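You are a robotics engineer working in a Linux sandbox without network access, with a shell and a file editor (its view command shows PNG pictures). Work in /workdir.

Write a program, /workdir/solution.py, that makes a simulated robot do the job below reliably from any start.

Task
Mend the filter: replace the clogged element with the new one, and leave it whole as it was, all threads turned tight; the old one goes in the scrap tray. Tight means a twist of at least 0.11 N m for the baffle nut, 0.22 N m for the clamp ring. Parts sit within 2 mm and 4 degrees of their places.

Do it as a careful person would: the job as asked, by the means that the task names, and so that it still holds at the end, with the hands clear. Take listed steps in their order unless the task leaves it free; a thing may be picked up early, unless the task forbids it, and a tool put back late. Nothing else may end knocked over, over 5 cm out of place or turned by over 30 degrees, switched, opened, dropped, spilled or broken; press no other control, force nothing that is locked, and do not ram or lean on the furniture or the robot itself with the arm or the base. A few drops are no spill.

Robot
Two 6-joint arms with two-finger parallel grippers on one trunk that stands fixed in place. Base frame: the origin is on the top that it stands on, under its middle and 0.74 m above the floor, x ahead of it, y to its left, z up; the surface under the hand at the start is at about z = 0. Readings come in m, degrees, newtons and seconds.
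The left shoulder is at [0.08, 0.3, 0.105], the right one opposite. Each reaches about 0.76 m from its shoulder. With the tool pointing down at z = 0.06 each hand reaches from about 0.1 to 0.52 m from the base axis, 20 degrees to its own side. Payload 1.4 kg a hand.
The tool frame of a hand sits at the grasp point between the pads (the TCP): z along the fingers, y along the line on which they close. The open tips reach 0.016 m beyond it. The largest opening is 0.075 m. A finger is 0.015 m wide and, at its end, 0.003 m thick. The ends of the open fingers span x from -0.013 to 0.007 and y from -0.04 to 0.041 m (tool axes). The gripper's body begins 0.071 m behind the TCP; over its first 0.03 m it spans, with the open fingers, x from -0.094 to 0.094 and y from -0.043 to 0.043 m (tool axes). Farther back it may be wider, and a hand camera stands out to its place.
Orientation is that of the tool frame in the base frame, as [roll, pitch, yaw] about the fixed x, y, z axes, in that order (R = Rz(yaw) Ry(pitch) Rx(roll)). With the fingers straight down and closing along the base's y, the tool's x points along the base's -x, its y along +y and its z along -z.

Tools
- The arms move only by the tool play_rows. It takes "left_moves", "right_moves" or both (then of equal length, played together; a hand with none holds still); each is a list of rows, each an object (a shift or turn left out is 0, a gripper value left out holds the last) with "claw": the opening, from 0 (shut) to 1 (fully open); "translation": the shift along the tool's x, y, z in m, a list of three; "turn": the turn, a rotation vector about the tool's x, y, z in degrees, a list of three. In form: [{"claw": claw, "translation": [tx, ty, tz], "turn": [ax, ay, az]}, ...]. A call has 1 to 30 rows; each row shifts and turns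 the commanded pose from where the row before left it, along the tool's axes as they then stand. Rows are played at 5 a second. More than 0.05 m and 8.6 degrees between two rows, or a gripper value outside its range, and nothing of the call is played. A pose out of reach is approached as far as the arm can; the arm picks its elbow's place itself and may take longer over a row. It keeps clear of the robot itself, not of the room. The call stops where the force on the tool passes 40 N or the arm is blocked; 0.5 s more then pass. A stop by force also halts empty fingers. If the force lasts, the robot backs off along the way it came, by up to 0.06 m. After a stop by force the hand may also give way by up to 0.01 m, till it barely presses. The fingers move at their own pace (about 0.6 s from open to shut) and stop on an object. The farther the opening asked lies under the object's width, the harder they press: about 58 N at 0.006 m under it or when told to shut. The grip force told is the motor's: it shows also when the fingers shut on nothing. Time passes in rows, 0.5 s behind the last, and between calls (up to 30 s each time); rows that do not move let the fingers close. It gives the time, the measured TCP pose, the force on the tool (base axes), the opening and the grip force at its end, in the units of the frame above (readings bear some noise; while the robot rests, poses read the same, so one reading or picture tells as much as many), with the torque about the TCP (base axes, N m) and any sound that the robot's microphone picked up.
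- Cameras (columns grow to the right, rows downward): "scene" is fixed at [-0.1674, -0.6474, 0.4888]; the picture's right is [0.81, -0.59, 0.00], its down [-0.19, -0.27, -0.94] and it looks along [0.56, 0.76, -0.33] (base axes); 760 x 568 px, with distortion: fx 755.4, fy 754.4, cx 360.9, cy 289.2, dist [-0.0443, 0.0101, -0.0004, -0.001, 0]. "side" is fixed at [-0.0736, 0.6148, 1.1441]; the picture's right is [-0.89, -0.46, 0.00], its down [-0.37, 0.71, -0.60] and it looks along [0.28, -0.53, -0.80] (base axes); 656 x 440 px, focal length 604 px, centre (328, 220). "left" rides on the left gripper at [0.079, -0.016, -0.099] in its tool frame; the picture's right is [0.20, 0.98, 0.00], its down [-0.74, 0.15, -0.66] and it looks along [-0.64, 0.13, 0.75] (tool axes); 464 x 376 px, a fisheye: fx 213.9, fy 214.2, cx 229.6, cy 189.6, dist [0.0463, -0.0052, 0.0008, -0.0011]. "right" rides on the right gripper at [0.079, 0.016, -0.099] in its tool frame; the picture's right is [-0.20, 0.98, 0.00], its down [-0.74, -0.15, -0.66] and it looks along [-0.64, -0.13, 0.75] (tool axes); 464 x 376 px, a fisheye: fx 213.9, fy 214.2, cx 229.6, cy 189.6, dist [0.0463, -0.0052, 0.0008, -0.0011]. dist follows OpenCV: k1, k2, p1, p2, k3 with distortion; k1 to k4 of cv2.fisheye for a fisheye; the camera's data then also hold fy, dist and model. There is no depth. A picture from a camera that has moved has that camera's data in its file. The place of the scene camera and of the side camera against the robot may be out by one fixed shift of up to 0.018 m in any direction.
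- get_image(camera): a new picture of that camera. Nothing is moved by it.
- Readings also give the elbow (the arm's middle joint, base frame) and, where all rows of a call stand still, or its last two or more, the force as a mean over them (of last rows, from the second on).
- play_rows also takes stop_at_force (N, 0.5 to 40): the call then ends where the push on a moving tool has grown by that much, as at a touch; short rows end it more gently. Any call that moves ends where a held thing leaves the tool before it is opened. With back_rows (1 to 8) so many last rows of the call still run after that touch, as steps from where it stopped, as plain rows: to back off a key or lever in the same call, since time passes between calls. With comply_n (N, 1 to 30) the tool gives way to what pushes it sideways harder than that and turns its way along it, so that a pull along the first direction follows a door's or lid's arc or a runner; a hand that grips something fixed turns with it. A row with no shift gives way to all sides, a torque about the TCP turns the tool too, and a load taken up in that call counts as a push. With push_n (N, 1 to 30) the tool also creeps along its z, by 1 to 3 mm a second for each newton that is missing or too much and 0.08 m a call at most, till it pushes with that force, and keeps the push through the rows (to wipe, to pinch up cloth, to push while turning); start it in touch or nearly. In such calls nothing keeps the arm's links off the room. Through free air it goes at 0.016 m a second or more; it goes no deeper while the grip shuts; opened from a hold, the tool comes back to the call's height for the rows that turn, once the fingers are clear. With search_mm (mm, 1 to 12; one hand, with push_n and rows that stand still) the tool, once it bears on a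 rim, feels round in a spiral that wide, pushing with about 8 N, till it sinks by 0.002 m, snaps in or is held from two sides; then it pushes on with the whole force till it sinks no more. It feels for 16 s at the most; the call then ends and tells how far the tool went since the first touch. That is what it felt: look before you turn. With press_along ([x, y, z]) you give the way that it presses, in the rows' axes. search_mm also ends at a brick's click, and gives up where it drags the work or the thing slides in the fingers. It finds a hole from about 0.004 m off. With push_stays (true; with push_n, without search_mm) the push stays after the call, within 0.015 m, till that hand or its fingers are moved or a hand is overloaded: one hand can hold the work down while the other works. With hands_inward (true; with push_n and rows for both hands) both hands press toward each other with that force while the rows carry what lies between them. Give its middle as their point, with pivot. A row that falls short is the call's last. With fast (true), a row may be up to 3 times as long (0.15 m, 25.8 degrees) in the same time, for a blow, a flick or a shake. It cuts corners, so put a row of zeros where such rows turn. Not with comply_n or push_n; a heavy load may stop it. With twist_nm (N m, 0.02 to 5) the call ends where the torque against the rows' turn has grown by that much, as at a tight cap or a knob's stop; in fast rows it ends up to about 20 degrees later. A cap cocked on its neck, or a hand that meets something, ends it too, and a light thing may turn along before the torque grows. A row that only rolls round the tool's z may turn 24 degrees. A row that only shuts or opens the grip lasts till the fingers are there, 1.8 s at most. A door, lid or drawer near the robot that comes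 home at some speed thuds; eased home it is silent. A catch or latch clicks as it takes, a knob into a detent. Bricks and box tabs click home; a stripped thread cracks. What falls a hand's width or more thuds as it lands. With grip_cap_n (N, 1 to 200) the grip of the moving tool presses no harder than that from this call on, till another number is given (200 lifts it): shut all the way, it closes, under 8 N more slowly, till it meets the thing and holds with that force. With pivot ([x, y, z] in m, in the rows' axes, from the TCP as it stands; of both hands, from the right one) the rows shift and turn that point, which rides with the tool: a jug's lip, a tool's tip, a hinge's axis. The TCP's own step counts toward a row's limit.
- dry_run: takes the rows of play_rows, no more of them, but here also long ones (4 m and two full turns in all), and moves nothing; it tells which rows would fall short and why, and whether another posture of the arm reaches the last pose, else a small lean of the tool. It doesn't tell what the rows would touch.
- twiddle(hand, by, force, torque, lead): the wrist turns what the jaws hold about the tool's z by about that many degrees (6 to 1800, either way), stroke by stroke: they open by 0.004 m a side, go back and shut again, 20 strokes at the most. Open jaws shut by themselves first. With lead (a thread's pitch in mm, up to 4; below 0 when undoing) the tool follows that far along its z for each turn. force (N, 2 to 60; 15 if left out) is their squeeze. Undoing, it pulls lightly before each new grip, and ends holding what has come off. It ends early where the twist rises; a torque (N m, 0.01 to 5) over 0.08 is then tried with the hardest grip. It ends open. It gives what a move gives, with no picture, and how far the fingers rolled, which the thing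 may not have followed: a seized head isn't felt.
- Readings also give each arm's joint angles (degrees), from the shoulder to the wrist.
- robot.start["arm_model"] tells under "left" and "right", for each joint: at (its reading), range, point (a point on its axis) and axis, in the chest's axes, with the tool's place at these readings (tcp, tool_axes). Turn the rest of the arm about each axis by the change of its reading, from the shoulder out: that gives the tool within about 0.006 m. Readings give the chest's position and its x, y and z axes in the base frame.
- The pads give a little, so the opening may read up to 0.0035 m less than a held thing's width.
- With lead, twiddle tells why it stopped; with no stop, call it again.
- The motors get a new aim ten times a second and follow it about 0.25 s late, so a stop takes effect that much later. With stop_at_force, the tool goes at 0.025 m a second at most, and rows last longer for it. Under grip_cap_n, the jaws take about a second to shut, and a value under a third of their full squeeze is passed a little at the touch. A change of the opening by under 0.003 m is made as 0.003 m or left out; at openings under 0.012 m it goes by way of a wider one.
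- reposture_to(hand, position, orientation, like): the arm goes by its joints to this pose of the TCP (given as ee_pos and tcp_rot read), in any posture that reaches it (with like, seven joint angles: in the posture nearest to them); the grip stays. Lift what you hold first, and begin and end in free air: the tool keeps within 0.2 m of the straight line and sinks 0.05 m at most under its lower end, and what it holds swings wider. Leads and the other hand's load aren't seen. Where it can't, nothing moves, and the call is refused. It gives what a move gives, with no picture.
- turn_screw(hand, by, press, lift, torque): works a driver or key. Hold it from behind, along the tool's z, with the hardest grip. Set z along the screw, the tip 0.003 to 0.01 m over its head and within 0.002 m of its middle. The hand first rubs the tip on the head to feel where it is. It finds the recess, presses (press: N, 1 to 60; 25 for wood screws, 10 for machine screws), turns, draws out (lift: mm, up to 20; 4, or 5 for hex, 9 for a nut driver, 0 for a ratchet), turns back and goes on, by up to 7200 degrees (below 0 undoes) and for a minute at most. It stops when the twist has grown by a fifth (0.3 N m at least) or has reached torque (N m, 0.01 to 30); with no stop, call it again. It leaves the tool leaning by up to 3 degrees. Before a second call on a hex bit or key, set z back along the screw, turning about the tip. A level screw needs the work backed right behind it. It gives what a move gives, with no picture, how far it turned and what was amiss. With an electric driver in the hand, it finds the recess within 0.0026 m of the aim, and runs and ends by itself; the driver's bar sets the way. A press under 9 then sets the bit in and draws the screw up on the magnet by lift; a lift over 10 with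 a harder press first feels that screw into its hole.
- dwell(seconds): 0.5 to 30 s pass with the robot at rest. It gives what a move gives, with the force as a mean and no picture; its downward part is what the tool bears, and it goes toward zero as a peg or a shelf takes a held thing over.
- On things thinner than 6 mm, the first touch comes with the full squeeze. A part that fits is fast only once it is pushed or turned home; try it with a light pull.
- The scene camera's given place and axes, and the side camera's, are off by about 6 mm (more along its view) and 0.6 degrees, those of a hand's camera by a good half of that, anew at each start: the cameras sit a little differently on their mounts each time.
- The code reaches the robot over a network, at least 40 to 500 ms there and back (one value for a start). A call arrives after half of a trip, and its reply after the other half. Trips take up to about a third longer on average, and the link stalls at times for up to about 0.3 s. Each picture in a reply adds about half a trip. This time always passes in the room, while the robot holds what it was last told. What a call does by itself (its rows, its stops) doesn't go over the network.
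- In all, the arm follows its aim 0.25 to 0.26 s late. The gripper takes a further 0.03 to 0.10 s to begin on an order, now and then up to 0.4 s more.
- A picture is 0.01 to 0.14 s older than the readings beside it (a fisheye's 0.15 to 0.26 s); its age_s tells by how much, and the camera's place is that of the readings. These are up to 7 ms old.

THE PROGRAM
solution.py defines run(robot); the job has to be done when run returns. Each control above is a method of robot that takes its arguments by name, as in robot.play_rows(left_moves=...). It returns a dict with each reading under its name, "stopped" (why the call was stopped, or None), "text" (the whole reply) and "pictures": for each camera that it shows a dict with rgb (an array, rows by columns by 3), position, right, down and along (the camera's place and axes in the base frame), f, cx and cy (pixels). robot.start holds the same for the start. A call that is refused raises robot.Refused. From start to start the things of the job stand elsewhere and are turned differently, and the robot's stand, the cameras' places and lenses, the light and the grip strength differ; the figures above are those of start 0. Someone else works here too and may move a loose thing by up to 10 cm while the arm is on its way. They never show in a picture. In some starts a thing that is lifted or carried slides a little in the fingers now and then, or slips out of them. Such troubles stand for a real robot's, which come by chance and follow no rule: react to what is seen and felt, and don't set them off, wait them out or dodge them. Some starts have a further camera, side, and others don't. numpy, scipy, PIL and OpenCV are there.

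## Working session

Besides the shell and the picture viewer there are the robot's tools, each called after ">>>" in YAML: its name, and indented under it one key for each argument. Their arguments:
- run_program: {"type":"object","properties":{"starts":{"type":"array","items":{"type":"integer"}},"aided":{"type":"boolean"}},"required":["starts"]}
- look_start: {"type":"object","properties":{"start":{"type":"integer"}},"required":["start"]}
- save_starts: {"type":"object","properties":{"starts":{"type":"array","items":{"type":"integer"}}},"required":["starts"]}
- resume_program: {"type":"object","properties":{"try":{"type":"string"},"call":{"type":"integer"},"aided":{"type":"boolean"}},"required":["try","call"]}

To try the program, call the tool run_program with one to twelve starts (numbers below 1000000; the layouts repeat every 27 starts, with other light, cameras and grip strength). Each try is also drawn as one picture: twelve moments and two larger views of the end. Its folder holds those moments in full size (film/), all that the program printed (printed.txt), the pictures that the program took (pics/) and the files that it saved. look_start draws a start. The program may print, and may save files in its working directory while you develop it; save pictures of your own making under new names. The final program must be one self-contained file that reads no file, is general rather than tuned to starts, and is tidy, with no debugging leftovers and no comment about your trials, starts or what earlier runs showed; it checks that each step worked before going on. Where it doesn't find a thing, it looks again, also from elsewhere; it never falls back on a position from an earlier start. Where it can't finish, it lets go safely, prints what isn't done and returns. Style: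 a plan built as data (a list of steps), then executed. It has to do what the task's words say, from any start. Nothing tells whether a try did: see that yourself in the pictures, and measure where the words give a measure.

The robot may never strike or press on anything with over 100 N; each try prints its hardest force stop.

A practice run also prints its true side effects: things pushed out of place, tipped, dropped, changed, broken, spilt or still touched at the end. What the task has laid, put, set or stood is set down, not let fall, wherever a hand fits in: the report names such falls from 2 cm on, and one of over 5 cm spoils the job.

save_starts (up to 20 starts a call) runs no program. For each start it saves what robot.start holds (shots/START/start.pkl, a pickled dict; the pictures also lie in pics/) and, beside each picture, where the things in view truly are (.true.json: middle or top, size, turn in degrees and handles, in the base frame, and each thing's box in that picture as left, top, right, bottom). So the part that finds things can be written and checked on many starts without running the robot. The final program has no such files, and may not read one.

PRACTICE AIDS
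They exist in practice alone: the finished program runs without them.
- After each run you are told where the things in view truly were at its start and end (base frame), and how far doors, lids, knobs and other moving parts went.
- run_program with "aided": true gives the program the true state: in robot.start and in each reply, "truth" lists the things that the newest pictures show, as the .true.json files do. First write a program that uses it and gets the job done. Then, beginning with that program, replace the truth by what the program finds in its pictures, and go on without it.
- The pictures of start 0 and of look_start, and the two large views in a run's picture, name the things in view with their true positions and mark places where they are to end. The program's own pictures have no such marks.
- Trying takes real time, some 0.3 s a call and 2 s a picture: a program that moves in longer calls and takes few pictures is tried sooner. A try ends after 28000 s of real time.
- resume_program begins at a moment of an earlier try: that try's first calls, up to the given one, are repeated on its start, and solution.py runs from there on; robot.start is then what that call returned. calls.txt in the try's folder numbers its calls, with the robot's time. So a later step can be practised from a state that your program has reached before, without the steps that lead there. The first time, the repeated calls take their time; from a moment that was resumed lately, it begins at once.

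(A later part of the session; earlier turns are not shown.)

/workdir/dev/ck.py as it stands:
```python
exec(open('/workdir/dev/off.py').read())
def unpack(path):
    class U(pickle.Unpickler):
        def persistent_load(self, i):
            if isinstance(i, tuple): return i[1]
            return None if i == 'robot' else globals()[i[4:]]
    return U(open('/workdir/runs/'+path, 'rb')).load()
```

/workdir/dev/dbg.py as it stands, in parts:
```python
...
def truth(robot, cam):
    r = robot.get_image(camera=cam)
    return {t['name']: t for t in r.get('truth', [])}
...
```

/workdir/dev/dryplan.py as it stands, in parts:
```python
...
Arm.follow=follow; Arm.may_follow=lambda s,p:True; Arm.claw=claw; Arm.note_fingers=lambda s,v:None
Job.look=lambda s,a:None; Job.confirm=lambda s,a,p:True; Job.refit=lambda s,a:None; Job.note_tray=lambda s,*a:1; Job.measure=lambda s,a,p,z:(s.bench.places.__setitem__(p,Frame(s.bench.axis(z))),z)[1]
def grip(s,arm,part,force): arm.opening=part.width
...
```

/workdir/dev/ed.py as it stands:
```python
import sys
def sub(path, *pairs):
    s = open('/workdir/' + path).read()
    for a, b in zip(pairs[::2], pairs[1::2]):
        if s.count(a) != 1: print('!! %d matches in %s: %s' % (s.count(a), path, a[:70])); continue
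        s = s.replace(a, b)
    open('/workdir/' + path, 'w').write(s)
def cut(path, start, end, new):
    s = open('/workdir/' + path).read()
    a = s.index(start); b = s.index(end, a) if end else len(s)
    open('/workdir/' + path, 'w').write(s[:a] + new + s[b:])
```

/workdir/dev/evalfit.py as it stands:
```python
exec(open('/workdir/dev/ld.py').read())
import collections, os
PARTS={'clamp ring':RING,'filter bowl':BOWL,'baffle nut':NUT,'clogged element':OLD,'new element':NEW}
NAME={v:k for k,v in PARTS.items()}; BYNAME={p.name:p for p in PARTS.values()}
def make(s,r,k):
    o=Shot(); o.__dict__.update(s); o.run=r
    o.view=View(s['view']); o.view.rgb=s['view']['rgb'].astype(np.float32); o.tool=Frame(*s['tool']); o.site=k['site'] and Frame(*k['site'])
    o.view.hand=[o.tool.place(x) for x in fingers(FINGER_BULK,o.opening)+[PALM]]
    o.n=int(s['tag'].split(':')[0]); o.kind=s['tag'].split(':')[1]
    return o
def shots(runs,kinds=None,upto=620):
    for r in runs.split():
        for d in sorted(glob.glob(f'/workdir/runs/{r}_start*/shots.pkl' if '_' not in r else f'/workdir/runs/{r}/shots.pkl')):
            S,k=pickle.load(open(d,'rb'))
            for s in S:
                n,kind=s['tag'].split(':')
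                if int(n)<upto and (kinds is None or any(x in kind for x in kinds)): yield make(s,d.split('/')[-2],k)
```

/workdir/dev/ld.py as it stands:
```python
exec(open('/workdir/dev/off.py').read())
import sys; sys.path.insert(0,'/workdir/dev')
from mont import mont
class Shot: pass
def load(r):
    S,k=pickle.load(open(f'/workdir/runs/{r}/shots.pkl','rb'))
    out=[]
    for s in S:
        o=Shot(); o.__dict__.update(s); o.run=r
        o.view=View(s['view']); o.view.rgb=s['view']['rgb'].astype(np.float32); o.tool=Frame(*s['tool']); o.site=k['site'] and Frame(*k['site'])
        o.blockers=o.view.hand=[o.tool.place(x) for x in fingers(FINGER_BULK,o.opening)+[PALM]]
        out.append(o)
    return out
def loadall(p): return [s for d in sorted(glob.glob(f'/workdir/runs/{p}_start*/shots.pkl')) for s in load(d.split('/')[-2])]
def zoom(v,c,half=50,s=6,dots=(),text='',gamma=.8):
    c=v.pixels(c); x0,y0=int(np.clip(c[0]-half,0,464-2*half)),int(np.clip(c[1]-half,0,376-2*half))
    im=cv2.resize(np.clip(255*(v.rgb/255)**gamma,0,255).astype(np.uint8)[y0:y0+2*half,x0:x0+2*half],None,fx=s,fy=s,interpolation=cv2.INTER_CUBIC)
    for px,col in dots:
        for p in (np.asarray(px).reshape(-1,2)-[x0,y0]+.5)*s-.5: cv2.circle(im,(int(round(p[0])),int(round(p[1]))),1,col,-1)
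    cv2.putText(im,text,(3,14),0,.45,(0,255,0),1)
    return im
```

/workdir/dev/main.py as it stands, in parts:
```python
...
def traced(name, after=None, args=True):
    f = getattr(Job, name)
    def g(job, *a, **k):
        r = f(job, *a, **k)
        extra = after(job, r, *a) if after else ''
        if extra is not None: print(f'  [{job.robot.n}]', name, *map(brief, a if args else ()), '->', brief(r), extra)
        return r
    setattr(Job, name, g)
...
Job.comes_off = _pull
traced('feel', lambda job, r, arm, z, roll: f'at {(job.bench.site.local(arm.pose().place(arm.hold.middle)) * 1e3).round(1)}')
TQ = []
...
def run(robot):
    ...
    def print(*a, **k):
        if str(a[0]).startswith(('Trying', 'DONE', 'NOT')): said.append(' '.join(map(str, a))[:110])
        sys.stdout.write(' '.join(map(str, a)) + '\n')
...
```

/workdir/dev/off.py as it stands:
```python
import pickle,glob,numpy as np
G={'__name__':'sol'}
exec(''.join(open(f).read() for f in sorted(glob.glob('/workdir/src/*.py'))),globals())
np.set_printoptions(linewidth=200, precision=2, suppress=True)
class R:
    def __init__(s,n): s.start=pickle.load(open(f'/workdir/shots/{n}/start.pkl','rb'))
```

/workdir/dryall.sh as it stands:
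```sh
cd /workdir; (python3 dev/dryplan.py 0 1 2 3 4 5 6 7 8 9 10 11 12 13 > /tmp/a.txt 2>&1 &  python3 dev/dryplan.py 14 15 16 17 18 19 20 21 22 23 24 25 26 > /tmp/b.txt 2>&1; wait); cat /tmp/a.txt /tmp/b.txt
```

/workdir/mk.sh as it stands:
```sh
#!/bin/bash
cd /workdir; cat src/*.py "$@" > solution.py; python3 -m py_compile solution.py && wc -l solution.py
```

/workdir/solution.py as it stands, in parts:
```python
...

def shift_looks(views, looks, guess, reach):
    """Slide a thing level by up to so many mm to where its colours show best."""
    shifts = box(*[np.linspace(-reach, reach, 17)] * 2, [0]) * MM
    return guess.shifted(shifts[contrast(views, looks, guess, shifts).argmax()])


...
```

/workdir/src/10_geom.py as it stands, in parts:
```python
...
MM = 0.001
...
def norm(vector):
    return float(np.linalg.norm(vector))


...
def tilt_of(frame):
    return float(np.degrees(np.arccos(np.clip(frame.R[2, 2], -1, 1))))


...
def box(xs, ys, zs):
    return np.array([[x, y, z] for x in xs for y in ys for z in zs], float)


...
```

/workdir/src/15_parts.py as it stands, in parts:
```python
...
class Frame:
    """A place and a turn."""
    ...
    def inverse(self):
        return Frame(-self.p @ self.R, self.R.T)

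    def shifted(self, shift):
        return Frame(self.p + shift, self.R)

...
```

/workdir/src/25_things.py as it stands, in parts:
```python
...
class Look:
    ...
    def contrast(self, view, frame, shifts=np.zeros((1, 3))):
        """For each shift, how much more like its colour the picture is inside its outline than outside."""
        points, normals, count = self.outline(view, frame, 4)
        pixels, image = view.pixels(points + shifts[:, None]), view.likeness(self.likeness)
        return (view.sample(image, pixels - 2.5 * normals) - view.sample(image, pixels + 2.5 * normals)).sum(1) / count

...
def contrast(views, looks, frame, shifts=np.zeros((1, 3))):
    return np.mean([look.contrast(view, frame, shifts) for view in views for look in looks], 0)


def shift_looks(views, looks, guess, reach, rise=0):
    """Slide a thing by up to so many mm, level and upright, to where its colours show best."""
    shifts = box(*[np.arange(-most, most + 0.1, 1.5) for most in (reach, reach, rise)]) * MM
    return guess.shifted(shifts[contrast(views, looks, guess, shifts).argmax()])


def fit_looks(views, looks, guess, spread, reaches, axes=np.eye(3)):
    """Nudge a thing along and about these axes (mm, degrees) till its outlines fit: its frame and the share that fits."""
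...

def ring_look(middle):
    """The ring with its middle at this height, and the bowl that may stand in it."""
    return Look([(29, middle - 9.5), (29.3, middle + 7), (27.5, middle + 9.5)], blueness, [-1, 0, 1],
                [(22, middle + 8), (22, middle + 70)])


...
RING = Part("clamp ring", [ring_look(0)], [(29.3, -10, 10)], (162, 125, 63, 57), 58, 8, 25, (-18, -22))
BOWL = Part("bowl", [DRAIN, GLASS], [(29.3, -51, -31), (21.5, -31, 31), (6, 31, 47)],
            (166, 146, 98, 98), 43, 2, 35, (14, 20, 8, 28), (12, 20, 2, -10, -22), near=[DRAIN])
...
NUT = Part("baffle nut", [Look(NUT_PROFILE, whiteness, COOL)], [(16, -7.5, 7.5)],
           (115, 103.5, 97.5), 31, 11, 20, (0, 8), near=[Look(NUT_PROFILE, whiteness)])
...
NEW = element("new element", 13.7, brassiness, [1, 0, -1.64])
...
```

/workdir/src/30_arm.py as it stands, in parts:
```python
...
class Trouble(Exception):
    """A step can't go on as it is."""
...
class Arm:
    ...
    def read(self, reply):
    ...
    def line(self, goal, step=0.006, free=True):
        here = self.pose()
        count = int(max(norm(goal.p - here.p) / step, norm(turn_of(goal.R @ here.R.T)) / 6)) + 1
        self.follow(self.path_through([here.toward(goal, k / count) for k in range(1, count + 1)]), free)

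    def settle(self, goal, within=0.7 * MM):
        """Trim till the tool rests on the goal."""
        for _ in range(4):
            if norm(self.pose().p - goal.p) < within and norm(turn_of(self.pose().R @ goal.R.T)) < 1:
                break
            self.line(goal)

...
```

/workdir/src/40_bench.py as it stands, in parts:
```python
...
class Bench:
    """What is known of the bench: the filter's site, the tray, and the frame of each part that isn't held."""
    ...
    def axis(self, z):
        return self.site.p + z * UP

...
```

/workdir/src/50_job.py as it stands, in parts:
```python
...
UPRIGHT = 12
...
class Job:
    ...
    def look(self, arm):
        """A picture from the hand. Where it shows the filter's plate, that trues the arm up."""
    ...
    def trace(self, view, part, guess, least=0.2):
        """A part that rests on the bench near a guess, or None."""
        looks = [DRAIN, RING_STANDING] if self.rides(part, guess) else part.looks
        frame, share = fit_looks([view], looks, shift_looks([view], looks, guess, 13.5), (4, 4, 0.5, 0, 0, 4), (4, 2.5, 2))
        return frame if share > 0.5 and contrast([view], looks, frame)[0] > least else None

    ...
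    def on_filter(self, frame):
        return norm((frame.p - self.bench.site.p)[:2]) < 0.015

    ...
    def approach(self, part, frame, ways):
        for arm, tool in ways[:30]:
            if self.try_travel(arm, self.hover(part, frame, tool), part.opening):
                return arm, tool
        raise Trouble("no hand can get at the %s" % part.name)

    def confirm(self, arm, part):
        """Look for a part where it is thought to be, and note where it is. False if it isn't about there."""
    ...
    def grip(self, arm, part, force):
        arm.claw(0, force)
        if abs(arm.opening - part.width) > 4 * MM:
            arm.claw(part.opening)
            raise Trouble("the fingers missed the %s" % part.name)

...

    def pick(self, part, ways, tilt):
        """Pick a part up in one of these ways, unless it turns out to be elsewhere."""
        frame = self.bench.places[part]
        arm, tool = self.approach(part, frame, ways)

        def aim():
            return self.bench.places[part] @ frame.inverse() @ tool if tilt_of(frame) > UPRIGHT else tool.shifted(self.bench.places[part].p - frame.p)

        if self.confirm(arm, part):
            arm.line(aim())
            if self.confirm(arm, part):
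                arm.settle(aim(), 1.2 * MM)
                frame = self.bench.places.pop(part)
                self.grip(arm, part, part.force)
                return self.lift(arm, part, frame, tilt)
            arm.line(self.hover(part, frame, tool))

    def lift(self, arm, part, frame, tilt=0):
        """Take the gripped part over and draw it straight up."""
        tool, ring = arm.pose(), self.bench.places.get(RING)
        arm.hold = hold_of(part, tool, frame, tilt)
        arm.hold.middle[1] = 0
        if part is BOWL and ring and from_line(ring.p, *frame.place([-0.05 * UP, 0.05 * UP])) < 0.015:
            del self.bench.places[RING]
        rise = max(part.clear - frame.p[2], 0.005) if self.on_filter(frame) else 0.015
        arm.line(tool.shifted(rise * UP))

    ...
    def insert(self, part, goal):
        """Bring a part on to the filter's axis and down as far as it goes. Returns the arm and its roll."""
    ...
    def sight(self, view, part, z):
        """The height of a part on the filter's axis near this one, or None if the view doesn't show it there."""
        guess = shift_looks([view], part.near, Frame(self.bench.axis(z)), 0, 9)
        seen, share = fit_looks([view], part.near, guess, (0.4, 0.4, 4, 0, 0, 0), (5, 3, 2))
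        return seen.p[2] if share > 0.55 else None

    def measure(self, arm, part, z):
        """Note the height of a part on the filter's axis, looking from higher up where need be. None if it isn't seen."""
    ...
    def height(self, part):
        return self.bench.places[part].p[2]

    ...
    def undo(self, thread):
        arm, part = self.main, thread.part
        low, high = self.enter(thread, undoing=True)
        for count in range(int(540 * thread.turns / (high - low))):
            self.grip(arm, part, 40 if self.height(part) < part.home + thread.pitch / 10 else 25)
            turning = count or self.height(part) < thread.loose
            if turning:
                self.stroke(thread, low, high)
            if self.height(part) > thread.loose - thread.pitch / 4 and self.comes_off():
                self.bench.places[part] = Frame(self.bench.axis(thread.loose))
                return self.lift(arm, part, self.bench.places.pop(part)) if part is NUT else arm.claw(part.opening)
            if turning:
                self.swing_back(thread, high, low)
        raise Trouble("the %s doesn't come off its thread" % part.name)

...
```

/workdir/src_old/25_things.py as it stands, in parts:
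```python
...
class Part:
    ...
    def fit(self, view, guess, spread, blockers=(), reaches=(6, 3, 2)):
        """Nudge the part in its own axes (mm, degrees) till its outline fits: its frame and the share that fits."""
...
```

View /workdir/v/m.png

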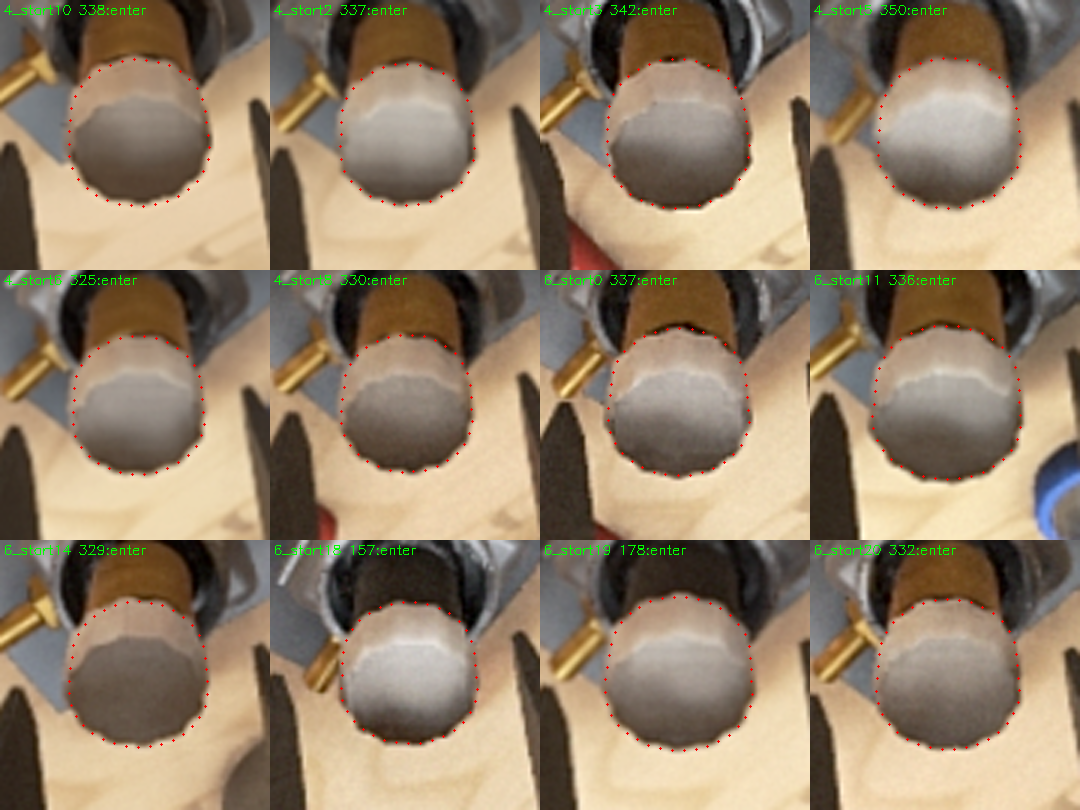

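```bash
cd /workdir && cat > /tmp/e.py <<'EOF'
import sys; sys.path.insert(0,'/workdir/dev')
from ed import sub, cut
sub('src/25_things.py',
'''def shift_looks(views, looks, guess, reach, rise=0):
    """Slide a thing by up to so many mm, level and upright, to where its colours show best."""
    shifts = box(*[np.arange(-most, most + 0.1, 1.5) for most in (reach, reach, rise)]) * MM
''','''def shift_looks(views, looks, guess, reach):
    """Slide a thing level by up to so many mm to where its colours show best."""
    shifts = box(*[np.linspace(-reach, reach, 17)] * 2, [0]) * MM
''','''def ring_look(middle):''','''def best_fit(views, looks, guesses, spread, reaches):
    return max((fit_looks(views, looks, guess, spread, reaches) for guess in guesses), key=lambda fit: fit[1])


def ring_look(middle):''')
sub('src/50_job.py',
'''        guess = shift_looks([view], part.near, Frame(self.bench.axis(z)), 0, 9)
        seen, share = fit_looks([view], part.near, guess, (0.4, 0.4, 4, 0, 0, 0), (5, 3, 2))
''','''        guesses = [Frame(self.bench.axis(z + rise * MM)) for rise in (0, 5, -5)]
        seen, share = best_fit([view], part.near, guesses, (0.4, 0.4, 4, 0, 0, 0), (6, 4, 2.5, 2))
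''',
'''        frame, share = fit_looks([view], looks, shift_looks([view], looks, guess, 13.5), (4, 4, 0.5, 0, 0, 4), (4, 2.5, 2))''',
'''        frame, share = best_fit([view], looks, (guess, shift_looks([view], looks, guess, 14)), (4, 4, 0.5, 0, 0, 4), (5, 3, 2))''')
EOF
python3 /tmp/e.py; cat > /tmp/a.py <<'EOF'
exec(open('/workdir/dev/evalfit.py').read())
class J: pass
E=collections.defaultdict(list); ims=[]
for s in shots('024 026',['measure','enter','confirm']):
    j=J(); j.bench=Bench([]); j.bench.site=s.site
    T={p:s.truth.get(NAME[p]) for p in NAME}
    on={p:t for p,t in T.items() if t is not None and norm((t[0]-s.site.p)[:2])<.01}
    if 'confirm' in s.kind:
        t=T[NUT]
        if t is not None and NUT not in on and norm((t[0]-s.tool.p)[:2])<.02:
            g=Frame(t[0]+[.002,.002,0]); out=''
            for looks in (NUT.looks,NUT.near):
                f,share=best_fit([s.view],looks,(g,shift_looks([s.view],looks,g,14)),(4,4,.5,0,0,4),(5,3,2))
                out+=' %.2f c%.2f'%(share,contrast([s.view],looks,f)[0])
            print(s.run[2:],s.n,out,end=' | ')
            if s.tool.p[2]<.03: ims.append(zoom(s.view,t[0],45,2,[],s.run[2:]+out[:11]))
        continue
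    for p in ([BOWL,RING] if RING in on else [NUT] if NUT in on else [NEW]):
        if p in on:
            z=Job.sight(j,s.view,p,p.home if p is not RING else .06)
            E[s.kind.split('<')[0],p.name].append(np.nan if z is None else (z-on[p][0][2])*1e3)
print()
for k,v in sorted(E.items()): v=np.array(v); print(k,len(v),'none',np.isnan(v).sum(),'mean %.2f sd %.2f'%(np.nanmean(v),np.nanstd(v)),np.nanmin(v).round(1),np.nanmax(v).round(1))
cv2.imwrite('v/m.png',np.vstack([np.hstack((ims+[ims[0]*0]*12)[k:k+6]) for k in range(0,len(ims),6)])[...,::-1])
EOF
timeout 550 python3 /tmp/a.py
```

```text
4_start1 242  0.98 c0.92 0.82 c0.92 | 4_start1 302  0.98 c0.92 0.86 c0.94 | 4_start1 305  0.95 c0.81 0.80 c0.82 | 4_start1 311  0.97 c0.89 0.81 c0.90 | 4_start1 314  0.98 c0.86 0.88 c0.88 | 4_start10 246  0.96 c0.78 0.79 c0.78 | 4_start10 309  0.91 c0.88 0.77 c0.84 | 4_start10 312  0.94 c0.72 0.82 c0.72 | 4_start13 241  0.97 c0.97 0.89 c0.97 | 4_start13 248  0.96 c0.95 0.92 c0.96 | 4_start13 251  0.92 c0.91 0.84 c0.91 | 4_start13 257  0.91 c0.97 0.88 c0.97 | 4_start13 260  0.90 c0.91 0.87 c0.91 | 4_start13 266  0.99 c0.97 0.92 c0.97 | 4_start13 269  0.90 c0.92 0.85 c0.93 | 4_start13 275  0.92 c0.97 0.95 c0.97 | 4_start13 278  0.89 c0.89 0.85 c0.89 | 4_start13 284  0.90 c0.96 0.84 c0.96 | 4_start13 287  0.88 c0.90 0.86 c0.90 | 4_start13 295  0.98 c0.97 0.92 c0.98 | 4_start13 298  0.89 c0.89 0.87 c0.90 | 4_start13 304  0.91 c0.96 0.88 c0.96 | 4_start13 307  0.91 c0.90 0.86 c0.90 | 4_start13 313  0.96 c0.97 0.92 c0.97 | 4_start13 316  0.88 c0.90 0.83 c0.90 | 4_start13 322  0.99 c0.97 0.89 c0.97 | 4_start13 325  0.93 c0.90 0.87 c0.91 | 4_start13 331  0.99 c0.97 0.96 c0.97 | 4_start13 334  0.92 c0.92 0.89 c0.92 | 4_start13 342  0.96 c0.96 0.91 c0.96 | 4_start13 347  0.98 c0.97 0.91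 c0.97 | 4_start13 350  0.89 c0.90 0.92 c0.90 | 4_start13 356  0.93 c0.96 0.86 c0.96 | 4_start13 359  0.88 c0.90 0.88 c0.90 | 4_start13 365  0.95 c0.96 0.87 c0.96 | 4_start13 368  0.89 c0.90 0.87 c0.91 | 4_start13 374  1.00 c0.96 0.92 c0.97 | 4_start13 377  0.94 c0.90 0.89 c0.90 | 4_start2 255  0.95 c0.91 0.88 c0.91 | 4_start2 311  0.94 c0.91 0.83 c0.91 | 4_start2 314  0.88 c0.87 0.82 c0.87 | 4_start3 255  0.91 c0.92 0.83 c0.92 | 4_start3 317  0.89 c0.91 0.83 c0.91 | 4_start3 320  0.87 c0.84 0.77 c0.84 | 4_start4 250  0.93 c0.92 0.78 c0.92 | 4_start4 332  0.91 c0.92 0.69 c0.92 | 4_start4 335  0.94 c0.77 0.78 c0.76 | 4_start5 252  0.94 c0.90 0.87 c0.91 | 4_start5 312  0.93 c0.92 0.86 c0.92 | 4_start5 315  0.89 c0.87 0.79 c0.87 | 4_start5 321  0.96 c0.92 0.76 c0.92 | 4_start5 324  0.88 c0.86 0.85 c0.86 | 4_start6 238  0.90 c0.88 0.72 c0.87 | 4_start6 299  0.88 c0.90 0.80 c0.90 | 4_start6 302  0.90 c0.78 0.70 c0.78 | 4_start7 231  0.91 c0.86 0.75 c0.81 | 4_start7 288  0.87 c0.56 0.72 c0.55 | 4_start7 291  0.60 c0.23 0.60 c0.23 | 4_start8 249  0.89 c0.46 0.62 c0.45 | 4_start8 308  0.93 c0.79 0.63 c0.77 | 4_start8 311  0.85 c0.54 0.63 c0.54 | 4_start9 281  0.81 c0.69 0.75 c0.70 | 6_start0 250  0.96 c0.94 0.91 c0.95 | 6_start0 308  0.97 c0.94 0.89 c0.94 | 6_start0 311  0.92 c0.89 0.82 c0.90 | 6_start11 240  0.93 c0.91 0.79 c0.92 | 6_start11 303  0.96 c0.94 0.88 c0.94 | 6_start11 306  0.96 c0.89 0.88 c0.91 | 6_start12 243  0.73 c0.67 0.66 c0.64 | 6_start14 253  0.85 c0.72 0.73 c0.71 | 6_start14 308  0.85 c0.68 0.74 c0.66 | 6_start14 311  0.82 c0.53 0.87 c0.52 | 6_start16 243  0.97 c0.58 0.79 c0.58 | 6_start16 304  0.92 c0.50 0.76 c0.50 | 6_start16 307  0.94 c0.52 0.82 c0.52 | 6_start18 241  0.92 c0.96 0.92 c0.95 | 6_start18 302  0.97 c0.95 0.93 c0.95 | 6_start18 305  0.93 c0.90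 0.92 c0.90 | 6_start19 377  0.92 c0.90 0.77 c0.90 | 6_start19 439  0.94 c0.89 0.81 c0.90 | 6_start19 442  0.85 c0.80 0.77 c0.80 | 6_start20 248  0.96 c0.97 0.96 c0.97 | 6_start20 306  0.96 c0.96 0.81 c0.96 | 6_start20 309  0.88 c0.91 0.86 c0.91 | 6_start21 329  0.85 c0.90 0.81 c0.92 | 6_start22 242  0.94 c0.95 0.94 c0.95 | 6_start22 300  0.91 c0.93 0.89 c0.94 | 6_start22 303  0.92 c0.77 0.88 c0.78 | 
('enter', 'baffle nut') 82 none 0 mean 0.29 sd 0.49 -1.0 1.3
('enter', 'bowl') 106 none 0 mean 0.41 sd 0.45 -0.8 1.3
('enter', 'clamp ring') 106 none 0 mean 0.95 sd 0.47 0.0 2.6
('measure', 'baffle nut') 7 none 0 mean 0.19 sd 0.51 -0.4 1.0
('measure', 'bowl') 23 none 0 mean -0.11 sd 0.40 -0.8 0.6
('measure', 'clamp ring') 23 none 0 mean 0.44 sd 0.55 -0.4 1.7
('measure', 'new element') 10 none 0 mean 0.26 sd 0.28 -0.3 0.6
```

View /workdir/v/m.png

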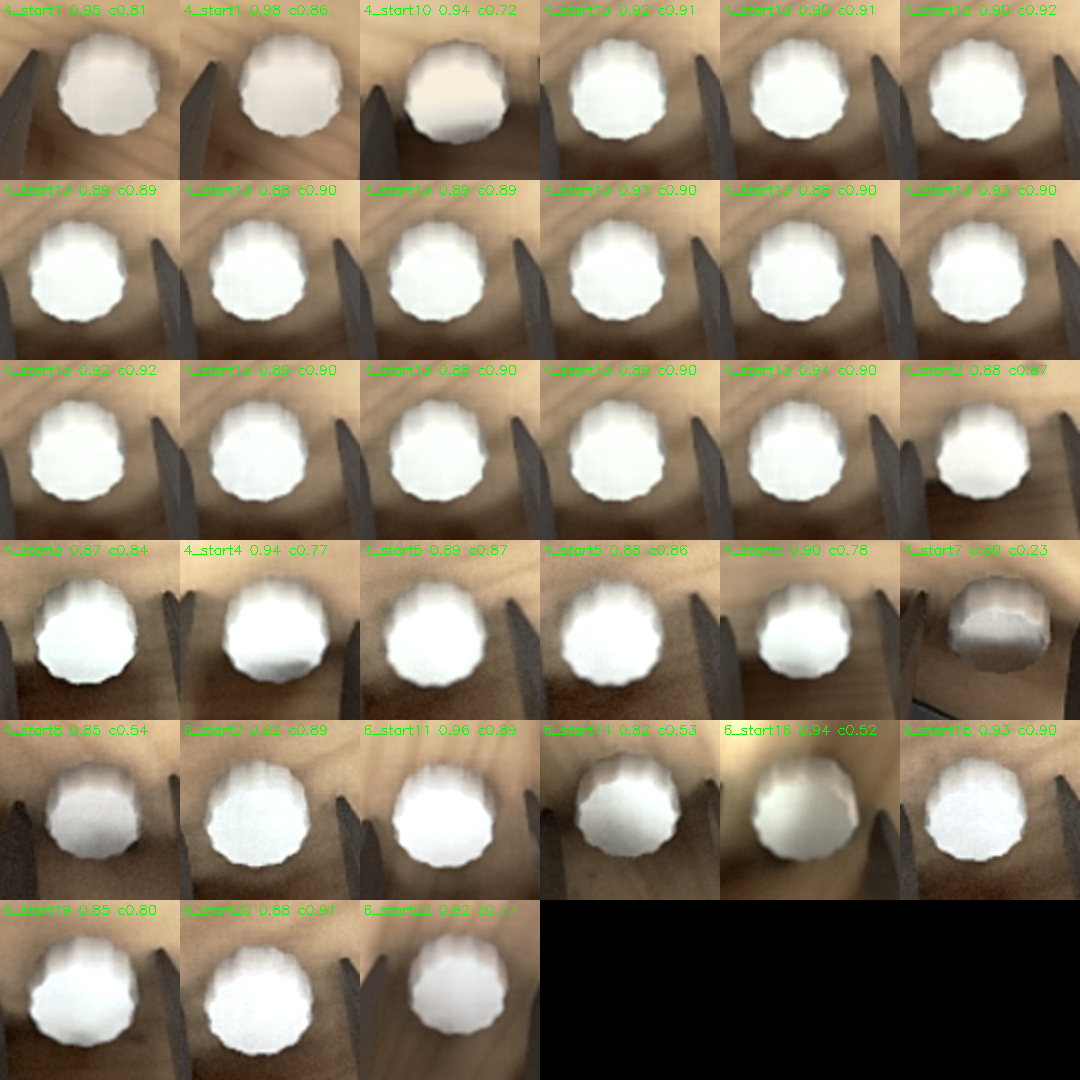

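```bash
cd /workdir && cat > /tmp/e.py <<'EOF'
import sys; sys.path.insert(0,'/workdir/dev')
from ed import sub, cut
cut('src/50_job.py','    def pick(self','    def lift(self','''    def pick(self, part, ways, tilt):
        """Pick a part up in one of these ways, unless it turns out to be elsewhere."""
        planned = self.bench.places[part]
        arm, tool = self.approach(part, planned, ways)

        def aim(frame):
            return frame @ planned.inverse() @ tool if tilt_of(planned) > UPRIGHT else tool.shifted(frame.p - planned.p)

        if self.confirm(arm, part):
            frame = self.bench.places[part]
            arm.line(aim(frame))
            view = self.look(arm)
            if not self.on_filter(frame):
                frame = self.trace(view, part, frame) or frame
            arm.settle(aim(frame), 1.2 * MM)
            del self.bench.places[part]
            self.grip(arm, part, part.force)
            self.lift(arm, part, frame, tilt)

''')
sub('src/50_job.py',
'''40 if self.height(part) < part.home + thread.pitch / 10 else 25)''','''25 if count or self.height(part) > thread.loose - thread.pitch else 40)''',
'''        raise Trouble("the %s doesn't come off its thread" % part.name)''','''        self.measure(arm, part, part.home)
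        raise Trouble("the %s doesn't come off its thread" % part.name)''')
sub('dev/dryplan.py','Job.look=lambda s,a:None;','Job.look=lambda s,a:None; Job.trace=lambda s,v,p,f:f; Job.feel=lambda s,*a:True;')
sub('dev/main.py',"traced('feel', lambda job, r, arm, z, roll:","traced('feel', lambda job, r, arm, z, roll:")
EOF
python3 /tmp/e.py; cat dryall.sh; bash dryall.sh 2>&1 | cut -c1-200
```

```text
cd /workdir; (python3 dev/dryplan.py 0 1 2 3 4 5 6 7 8 9 10 11 12 13 > /tmp/a.txt 2>&1 &  python3 dev/dryplan.py 14 15 16 17 18 19 20 21 22 23 24 25 26 > /tmp/b.txt 2>&1; wait); cat /tmp/a.txt /tmp/b.txt
0 bowl:r l14 r0 g16 @ [121 -57] @ [ 305 -352] clog:l l15 r-0 g8 new :r l25 r0 g27 baff:r l0 r0 g71 bowl:r l14 r0 g56 rows 2411 cpu 10
1 bowl:l l14 r0 g16 @ [120  58] @ [361 434] clog:l l15 r0 g8 new :l l15 r0 g28 baff:l l0 r0 g74 bowl:l l14 r-0 g56 rows 2421 cpu 10
2 bowl:r l14 r0 g16 @ [ 272 -168] @ [ 367 -257] clog:l l15 r-0 g8 new :l l15 r-0 g48 baff:r l0 r-44 g25 bowl:r l14 r0 g58 rows 2396 cpu 10
3 bowl:r l14 r0 g16 @ [ 316 -164] @ [ 310 -300] clog:l l15 r-0 g8 new :r l15 r0 g35
   FAIL put the new element on the stem a pose is out of the right arm's reach rows 1298 cpu 7
4 bowl:l l14 r-0 g16 @ [120  57] @ [281 183] clog:l l15 r-0 g8 new :l l15 r-29 g30 baff:l l0 r-0 g31 bowl:l l14 r-0 g56 rows 2383 cpu 10
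5 bowl:r l14 r0 g16 @ [120 -57] @ [ 324 -356] clog:l l15 r0 g8 new :r l15 r0 g37 baff:r l0 r0 g58 bowl:r l14 r0 g56 rows 2401 cpu 11
6 bowl:r l14 r0 g16 @ [ 308 -265] @ [ 288 -402] clog:l l15 r0 g8 new :r l15 r49 g30 baff:r l0 r0 g54 bowl:r l14 r0 g52 rows 2458 cpu 10
7 bowl:l l14 r-0 g16 @ [120  57] @ [377 209] clog:l l15 r-0 g8 new :l l25 r-40 g31 baff:l l0 r63 g26 bowl:l l14 r-0 g56 rows 2412 cpu 10
8 bowl:r l14 r-0 g16 @ [ 300 -231] @ [ 300 -369] clog:l l15 r-0 g8 new :r l15 r-29 g17 baff:r l0 r-0 g53 bowl:r l14 r0 g50 rows 2445 cpu 11
9 bowl:l l14 r0 g16 @ [288 198] @ [117 -25] clog:l l15 r0 g8 new :l l15 r19 g25 baff:l l0 r-0 g42 bowl:l l14 r-19 g25 rows 2360 cpu 11
10 bowl:r l14 r-0 g16 @ [ 295 -215] @ [ 369 -322] clog:l l15 r0 g8 new :r l15 r-0 g27 baff:r l0 r-0 g28 bowl:r l14 r-0 g54 rows 2464 cpu 11
11 bowl:r l14 r-0 g16 @ [126 -38] @ [ 369 -278] clog:l l15 r-0 g8 new :r l15 r29 g29 baff:r l0 r-63 g29 bowl:r l14 r-0 g56 rows 2404 cpu 10
12 bowl:r l14 r0 g16 @ [120 -57] @ [ 367 -343] clog:l l15 r-0 g8 new :r l15 r-29 g28 baff:r l0 r-44 g32 bowl:r l14 r0 g55 rows 2415 cpu 10
13 bowl:r l14 r-0 g16 @ [ 262 -153] @ [281 -55] clog:l l15 r-0 g8 new :r l35 r46 g29 baff:r l8 r76 g22 bowl:r l14 r-0 g35 rows 2429 cpu 10
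14 bowl:r l14 r-0 g16 @ [263 -40] @ [ 310 -317] clog:l l15 r-0 g8 new :r l15 r-10 g28 baff:r l0 r-9 g33 bowl:r l14 r-0 g28 rows 2450 cpu 11
15 bowl:r l14 r0 g16 @ [ 361 -166] @ [117  25] clog:l l15 r0 g8 new :r l15 r-19 g36
   FAIL put the new element on the stem a pose is out of the right arm's reach rows 1309 cpu 7
16 bowl:l l14 r-0 g16 @ [370 187] @ [117 -25] clog:l l15 r-0 g8 new :l l15 r-19 g33 baff:l l0 r-0 g42 bowl:l l14 r-0 g33 rows 2396 cpu 10
17 bowl:r l14 r-0 g16 @ [ 272 -168] @ [117  25] clog:l l15 r0 g8 new :r l15 r-29 g36
   FAIL put the new element on the stem a pose is out of the right arm's reach rows 1307 cpu 6
18 bowl:r l14 r-0 g16 @ [121 -58] @ [ 377 -209] clog:l l15 r-0 g8 new :r l15 r-19 g26 baff:r l0 r63 g26 bowl:r l14 r-0 g55 rows 2383 cpu 10
19 bowl:r l14 r-0 g16 @ [ 343 -174] @ [ 310 -300] clog:l l15 r-0 g8 new :r l15 r-0 g28
   FAIL put the new element on the stem a pose is out of the right arm's reach rows 1289 cpu 7
20 bowl:r l14 r0 g16 @ [103 -54] @ [ 320 -374] clog:l l15 r0 g8 new :r l15 r0 g37 baff:r l0 r0 g52 bowl:r l14 r0 g30 rows 2420 cpu 10
21 bowl:r l14 r0 g16 @ [117  25] @ [ 377 -209] clog:l l15 r-0 g8 new :r l15 r-19 g26
   FAIL put the new element on the stem a pose is out of the right arm's reach rows 1283 cpu 6
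22 bowl:l l14 r0 g16 @ [120  57] @ [370 187] clog:l l15 r0 g8 new :r l15 r-0 g53 baff:l l0 r54 g25 bowl:l l14 r0 g55 rows 2452 cpu 10
23 bowl:r l14 r0 g16 @ [103 -54] @ [ 329 -281] clog:l l15 r-0 g8 new :r l15 r0 g33 baff:r l0 r-35 g30 bowl:r l14 r0 g32 rows 2441 cpu 10
24 bowl:r l14 r-0 g16 @ [120 -58] @ [ 387 -346] clog:l l15 r0 g8 new :r l15 r-0 g31
   FAIL put the new element on the stem a pose is out of the right arm's reach rows 1286 cpu 7
25 bowl:r l14 r-0 g16 @ [ 272 -168] @ [120 -57] clog:l l15 r-0 g8 new :r l15 r10 g24
   FAIL put the new element on the stem a pose is out of the right arm's reach rows 1313 cpu 7
26 bowl:l l14 r0 g16 @ [121  58] @ [383 231] clog:l l15 r0 g8 new :r l15 r-29 g26 baff:l l0 r-92 g24 bowl:l l14 r0 g55 rows 2432 cpu 10
```

```bash
cd /workdir && sed -i 's/ Job.feel=lambda s,\*a:True;//' dev/dryplan.py && python3 dev/dryplan.py 3 15 | cut -c1-200; ./mk.sh dev/dbg.py dev/main.py; tail -1 solution.py; rm -f runs/026_start{19,20}/shots.pkl
```

```text
3 bowl:r l14 r0 g16 @ [ 316 -164] @ [ 310 -300] clog:l l15 r-0 g8 new :r l15 r0 g35 baff:r l0 r0 g51 bowl:r l14 r0 g74 rows 2474 cpu 11
15 bowl:r l14 r0 g16 @ [ 361 -166] @ [117  25] clog:l l15 r0 g8 new :r l15 r-19 g36 baff:r l0 r0 g42 bowl:r l14 r0 g38 rows 2481 cpu 11
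1864 solution.py
RESUME, LAST, DROPS, SPIN = None, 99, {}, 0
```

>>> run_program:
  starts: [15,17,23,24,26,38,39,43,45,46,47,48]
  aided: true

```text
start 15: the program ran to its end; ended at 1160 s after 627 calls; force stops 0; side effects: none; picture: runs/027_start15/film.png
truly, at the start (base frame, m): new element middle [0.172, -0.125, 0.018], turned -122.0 degrees; filter bowl middle [0.26, 0.0, 0.098], turned -90.0 degrees; baffle nut middle [0.26, 0.0, 0.098], turned -90.0 degrees; clamp ring middle [0.26, 0.0, 0.057], turned -90.0 degrees; clogged element middle [0.26, 0.0, 0.072], turned -90.0 degrees; scrap top [0.249, 0.193, 0.004], turned -128.0 degrees; scrap tray middle [0.249, 0.193, 0.015], turned -128.0 degrees; filter leaflet middle [0.589, 0.0, 0.234], turned -90.0 degrees
truly, at the end (base frame, m): new element middle [0.172, -0.125, 0.018], turned -122.0 degrees; filter bowl middle [0.359, -0.15, 0.047], turned -120.0 degrees; baffle nut middle [0.127, 0.02, 0.008], turned -137.0 degrees; clamp ring middle [0.359, -0.151, 0.01], turned -84.0 degrees; clogged element middle [0.26, 0.0, 0.072], turned -103.0 degrees; scrap top [0.249, 0.193, 0.004], turned -128.0 degrees; scrap tray middle [0.249, 0.193, 0.015], turned -128.0 degrees; filter leaflet middle [0.589, 0.0, 0.234], turned -90.0 degrees
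                                                                                                                                                                                                                                                                                                                                                                                                                                                                                                                                                                                                                                                                                                                                                                                                                                                                                                                                                                                                                                                                                                                                                                                                                                                                                                                                                                                                                                                                                                                                                                                                                                                                                                                                                                                                                                                                                                                                                                                                                                                                                                                                                                                                                                      >>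 Trying to put the clogged element in the scrap tray: the clogged element slipped out of the fingers. / Trying to put the clogged element in the scrap tray: the clogged element is nowhere to be seen. / Trying to put the clogged element in the scrap tray: no hand can get at the clogged element. / NOT DONE put the clogged element in the scrap tray

start 17: the program ran to its end; ended at 1142 s after 542 calls; force stops 0; side effects: none; picture: runs/027_start17/film.png
truly, at the start (base frame, m): new element middle [0.073, -0.113, 0.018], turned 178.0 degrees; filter bowl middle [0.26, 0.0, 0.098], turned -90.0 degrees; baffle nut middle [0.26, 0.0, 0.098], turned -90.0 degrees; clamp ring middle [0.26, 0.0, 0.057], turned -90.0 degrees; clogged element middle [0.26, 0.0, 0.072], turned -90.0 degrees; scrap top [0.321, 0.176, 0.004], turned -101.0 degrees; scrap tray middle [0.321, 0.176, 0.015], turned -101.0 degrees; filter leaflet middle [0.589, 0.0, 0.234], turned -90.0 degrees
truly, at the end (base frame, m): new element middle [0.26, 0.0, 0.072], turned 176.0 degrees; filter bowl middle [0.26, 0.0, 0.098], turned -87.0 degrees; baffle nut middle [0.26, 0.0, 0.098], turned -69.0 degrees; clamp ring middle [0.26, 0.0, 0.057], turned -53.0 degrees; clogged element middle [0.319, 0.176, 0.022], turned -59.0 degrees; scrap top [0.321, 0.176, 0.004], turned -101.0 degrees; scrap tray middle [0.321, 0.176, 0.015], turned -101.0 degrees
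                                                                                                                                                                                                                                                                                                                                                                                                                                                                                                                                                                                                                                                                                                                                                                                                                                                                                                                                                                                                                                                                                                                                                                                                                                                                                                                                                                                                                                                                                                                                                                                                                                                                                                                                                                                                                                                                                                                                                                                                                                                                                                                                                                                                                                                                                                                                                                                                                                                                                                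                                                                                        >> DONE 542

start 23: the program ran to its end; ended at 1199 s after 555 calls; force stops 0; side effects: none; picture: runs/027_start23/film.png
truly, at the start (base frame, m): new element middle [0.255, -0.118, 0.018], turned -132.0 degrees; filter bowl middle [0.21, 0.0, 0.098], turned -90.0 degrees; baffle nut middle [0.21, 0.0, 0.098], turned -90.0 degrees; clamp ring middle [0.21, 0.0, 0.057], turned -90.0 degrees; clogged element middle [0.21, 0.0, 0.072], turned -90.0 degrees; scrap top [0.314, 0.169, 0.004], turned -60.0 degrees; scrap tray middle [0.314, 0.169, 0.015], turned -60.0 degrees; filter leaflet middle [0.539, 0.0, 0.234], turned -90.0 degrees
truly, at the end (base frame, m): new element middle [0.211, 0.0, 0.072], turned -111.0 degrees; filter bowl middle [0.211, 0.0, 0.098], turned -88.0 degrees; baffle nut middle [0.21, 0.0, 0.098], turned -91.0 degrees; clamp ring middle [0.21, 0.0, 0.057], turned -59.0 degrees; clogged element middle [0.314, 0.172, 0.022], turned -54.0 degrees; scrap top [0.314, 0.169, 0.004], turned -60.0 degrees; scrap tray middle [0.314, 0.169, 0.015], turned -60.0 degrees; filter leaflet middle [0.539, 0.0, 0.234], turned -90.0 degrees
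                                                                                                                                                                                                                                                                                                                                                                                                                                                                                                                                                                                                                                                                                                                                                                                                                                                                                                                                                                                                                                                                                                                                                                                                                                                                                                                                                                                                                                                                                                                                                                                                                                                                                                                                                                                                                                                                                                                                                                                                                                                                                                                                                                                                                                                                                                                                                                                                                                                                                                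               >> Trying to put the bowl back: the right arm was held up (out of reach). / DONE 555

start 24: the program ran to its end; ended at 1767 s after 836 calls; force stops 0; side effects: none; picture: runs/027_start24/film.png
truly, at the start (base frame, m): new element middle [0.269, -0.206, 0.018], turned -159.0 degrees; filter bowl middle [0.26, 0.0, 0.098], turned -90.0 degrees; baffle nut middle [0.26, 0.0, 0.098], turned -90.0 degrees; clamp ring middle [0.26, 0.0, 0.057], turned -90.0 degrees; clogged element middle [0.26, 0.0, 0.072], turned -90.0 degrees; scrap top [0.254, 0.175, 0.004], turned -98.0 degrees; scrap tray middle [0.254, 0.175, 0.015], turned -98.0 degrees; filter leaflet middle [0.589, 0.0, 0.234], turned -90.0 degrees
truly, at the end (base frame, m): new element middle [0.26, 0.0, 0.072], turned -129.0 degrees; filter bowl middle [0.26, 0.0, 0.098], turned -89.0 degrees; baffle nut middle [0.26, 0.0, 0.098], turned -67.0 degrees; clamp ring middle [0.26, 0.0, 0.057], turned -55.0 degrees; clogged element middle [0.256, 0.177, 0.022], turned -66.0 degrees; scrap top [0.254, 0.175, 0.004], turned -98.0 degrees; scrap tray middle [0.254, 0.175, 0.015], turned -98.0 degrees
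                                                                                                                                                                                                                                                                                                                                                                                                                                                                                                                                                                                                                                                                                                                                                                                                                                                                                                                                                                                                                                                                                                                                                                                                                                                                                                                                                                                                                                                                                                                                                                                                                                                                                                                                                                                                                                                                                                                                                                                                                                                                                                                                                                                                                                                                                                                                                                                                                                                                                                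               >> Trying to tighten the baffle nut: the right arm fell short of its aim. / DONE 836

start 26: the program ran to its end; ended at 1135 s after 541 calls; force stops 0; side effects: none; picture: runs/027_start26/film.png
truly, at the start (base frame, m): new element middle [0.373, -0.048, 0.018], turned -69.0 degrees; filter bowl middle [0.26, 0.05, 0.098], turned -90.0 degrees; baffle nut middle [0.26, 0.05, 0.098], turned -90.0 degrees; clamp ring middle [0.26, 0.05, 0.057], turned -90.0 degrees; clogged element middle [0.26, 0.05, 0.072], turned -90.0 degrees; scrap top [0.238, 0.254, 0.004], turned -75.0 degrees; scrap tray middle [0.238, 0.254, 0.015], turned -75.0 degrees; filter leaflet middle [0.589, 0.05, 0.234], turned -90.0 degrees
truly, at the end (base frame, m): new element middle [0.26, 0.05, 0.072], turned -17.0 degrees; filter bowl middle [0.26, 0.051, 0.098], turned -88.0 degrees; baffle nut middle [0.26, 0.05, 0.098], turned -60.0 degrees; clamp ring middle [0.26, 0.05, 0.057], turned -84.0 degrees; clogged element middle [0.24, 0.255, 0.022], turned -22.0 degrees; scrap top [0.238, 0.254, 0.004], turned -75.0 degrees; scrap tray middle [0.238, 0.254, 0.015], turned -75.0 degrees; filter leaflet middle [0.589, 0.05, 0.234], turned -90.0 degrees
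                                                                                                                                                                                                                                                                                                                                                                                                                                                                                                                                                                                                                                                                                                                                                                                                                                                                                                                                                                                                                                                                                                                                                                                                                                                                                                                                                                                                                                                                                                                                                                                                                                                                                                                                                                                                                                                                                                                                                                                                                                                                                                                                                                                                                                                                                                                                                                                                                                                                                                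                                                                                        >> DONE 541

start 38: the program ran to its end; ended at 1101 s after 532 calls; force stops 0; side effects: none; picture: runs/027_start38/film.png
truly, at the start (base frame, m): new element middle [0.227, -0.166, 0.018], turned 146.0 degrees; filter bowl middle [0.26, -0.05, 0.098], turned -90.0 degrees; baffle nut middle [0.26, -0.05, 0.098], turned -90.0 degrees; clamp ring middle [0.26, -0.05, 0.057], turned -90.0 degrees; clogged element middle [0.26, -0.05, 0.072], turned -90.0 degrees; scrap top [0.362, 0.213, 0.004], turned -102.0 degrees; scrap tray middle [0.362, 0.213, 0.015], turned -102.0 degrees; filter leaflet middle [0.589, -0.05, 0.234], turned -90.0 degrees
truly, at the end (base frame, m): new element middle [0.259, -0.05, 0.072], turned 128.0 degrees; filter bowl middle [0.261, -0.05, 0.098], turned -90.0 degrees; baffle nut middle [0.26, -0.05, 0.098], turned 2.0 degrees; clamp ring middle [0.26, -0.05, 0.057], turned -76.0 degrees; clogged element middle [0.358, 0.214, 0.022], turned -46.0 degrees; scrap top [0.362, 0.213, 0.004], turned -102.0 degrees; scrap tray middle [0.362, 0.213, 0.015], turned -102.0 degrees; filter leaflet middle [0.589, -0.05, 0.234], turned -90.0 degrees
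                                                                                                                                                                                                                                                                                                                                                                                                                                                                                                                                                                                                                                                                                                                                                                                                                                                                                                                                                                                                                                                                                                                                                                                                                                                                                                                                                                                                                                                                                                                                                                                                                                                                                                                                                                                                                                                                                                                                                                                                                                                                                                                                                                                                                                                                                                                                                                                                                                                                                                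                                                                                        >> DONE 532

start 39: the program ran to its end; ended at 1152 s after 534 calls; force stops 0; side effects: none; picture: runs/027_start39/film.png
truly, at the start (base frame, m): new element middle [0.228, -0.22, 0.018], turned -16.0 degrees; filter bowl middle [0.26, -0.1, 0.098], turned -90.0 degrees; baffle nut middle [0.26, -0.1, 0.098], turned -90.0 degrees; clamp ring middle [0.26, -0.1, 0.057], turned -90.0 degrees; clogged element middle [0.26, -0.1, 0.072], turned -90.0 degrees; scrap top [0.187, 0.15, 0.004], turned -63.0 degrees; filter leaflet middle [0.589, -0.1, 0.234], turned -90.0 degrees; scrap tray middle [0.187, 0.15, 0.015], turned -63.0 degrees
truly, at the end (base frame, m): new element middle [0.26, -0.101, 0.072], turned 32.0 degrees; filter bowl middle [0.26, -0.1, 0.098], turned -85.0 degrees; baffle nut middle [0.26, -0.1, 0.098], turned -53.0 degrees; clamp ring middle [0.26, -0.1, 0.057], turned -73.0 degrees; clogged element middle [0.189, 0.149, 0.022], turned -45.0 degrees; scrap top [0.187, 0.15, 0.004], turned -63.0 degrees; scrap tray middle [0.187, 0.15, 0.015], turned -63.0 degrees; filter leaflet middle [0.589, -0.1, 0.234], turned -90.0 degrees
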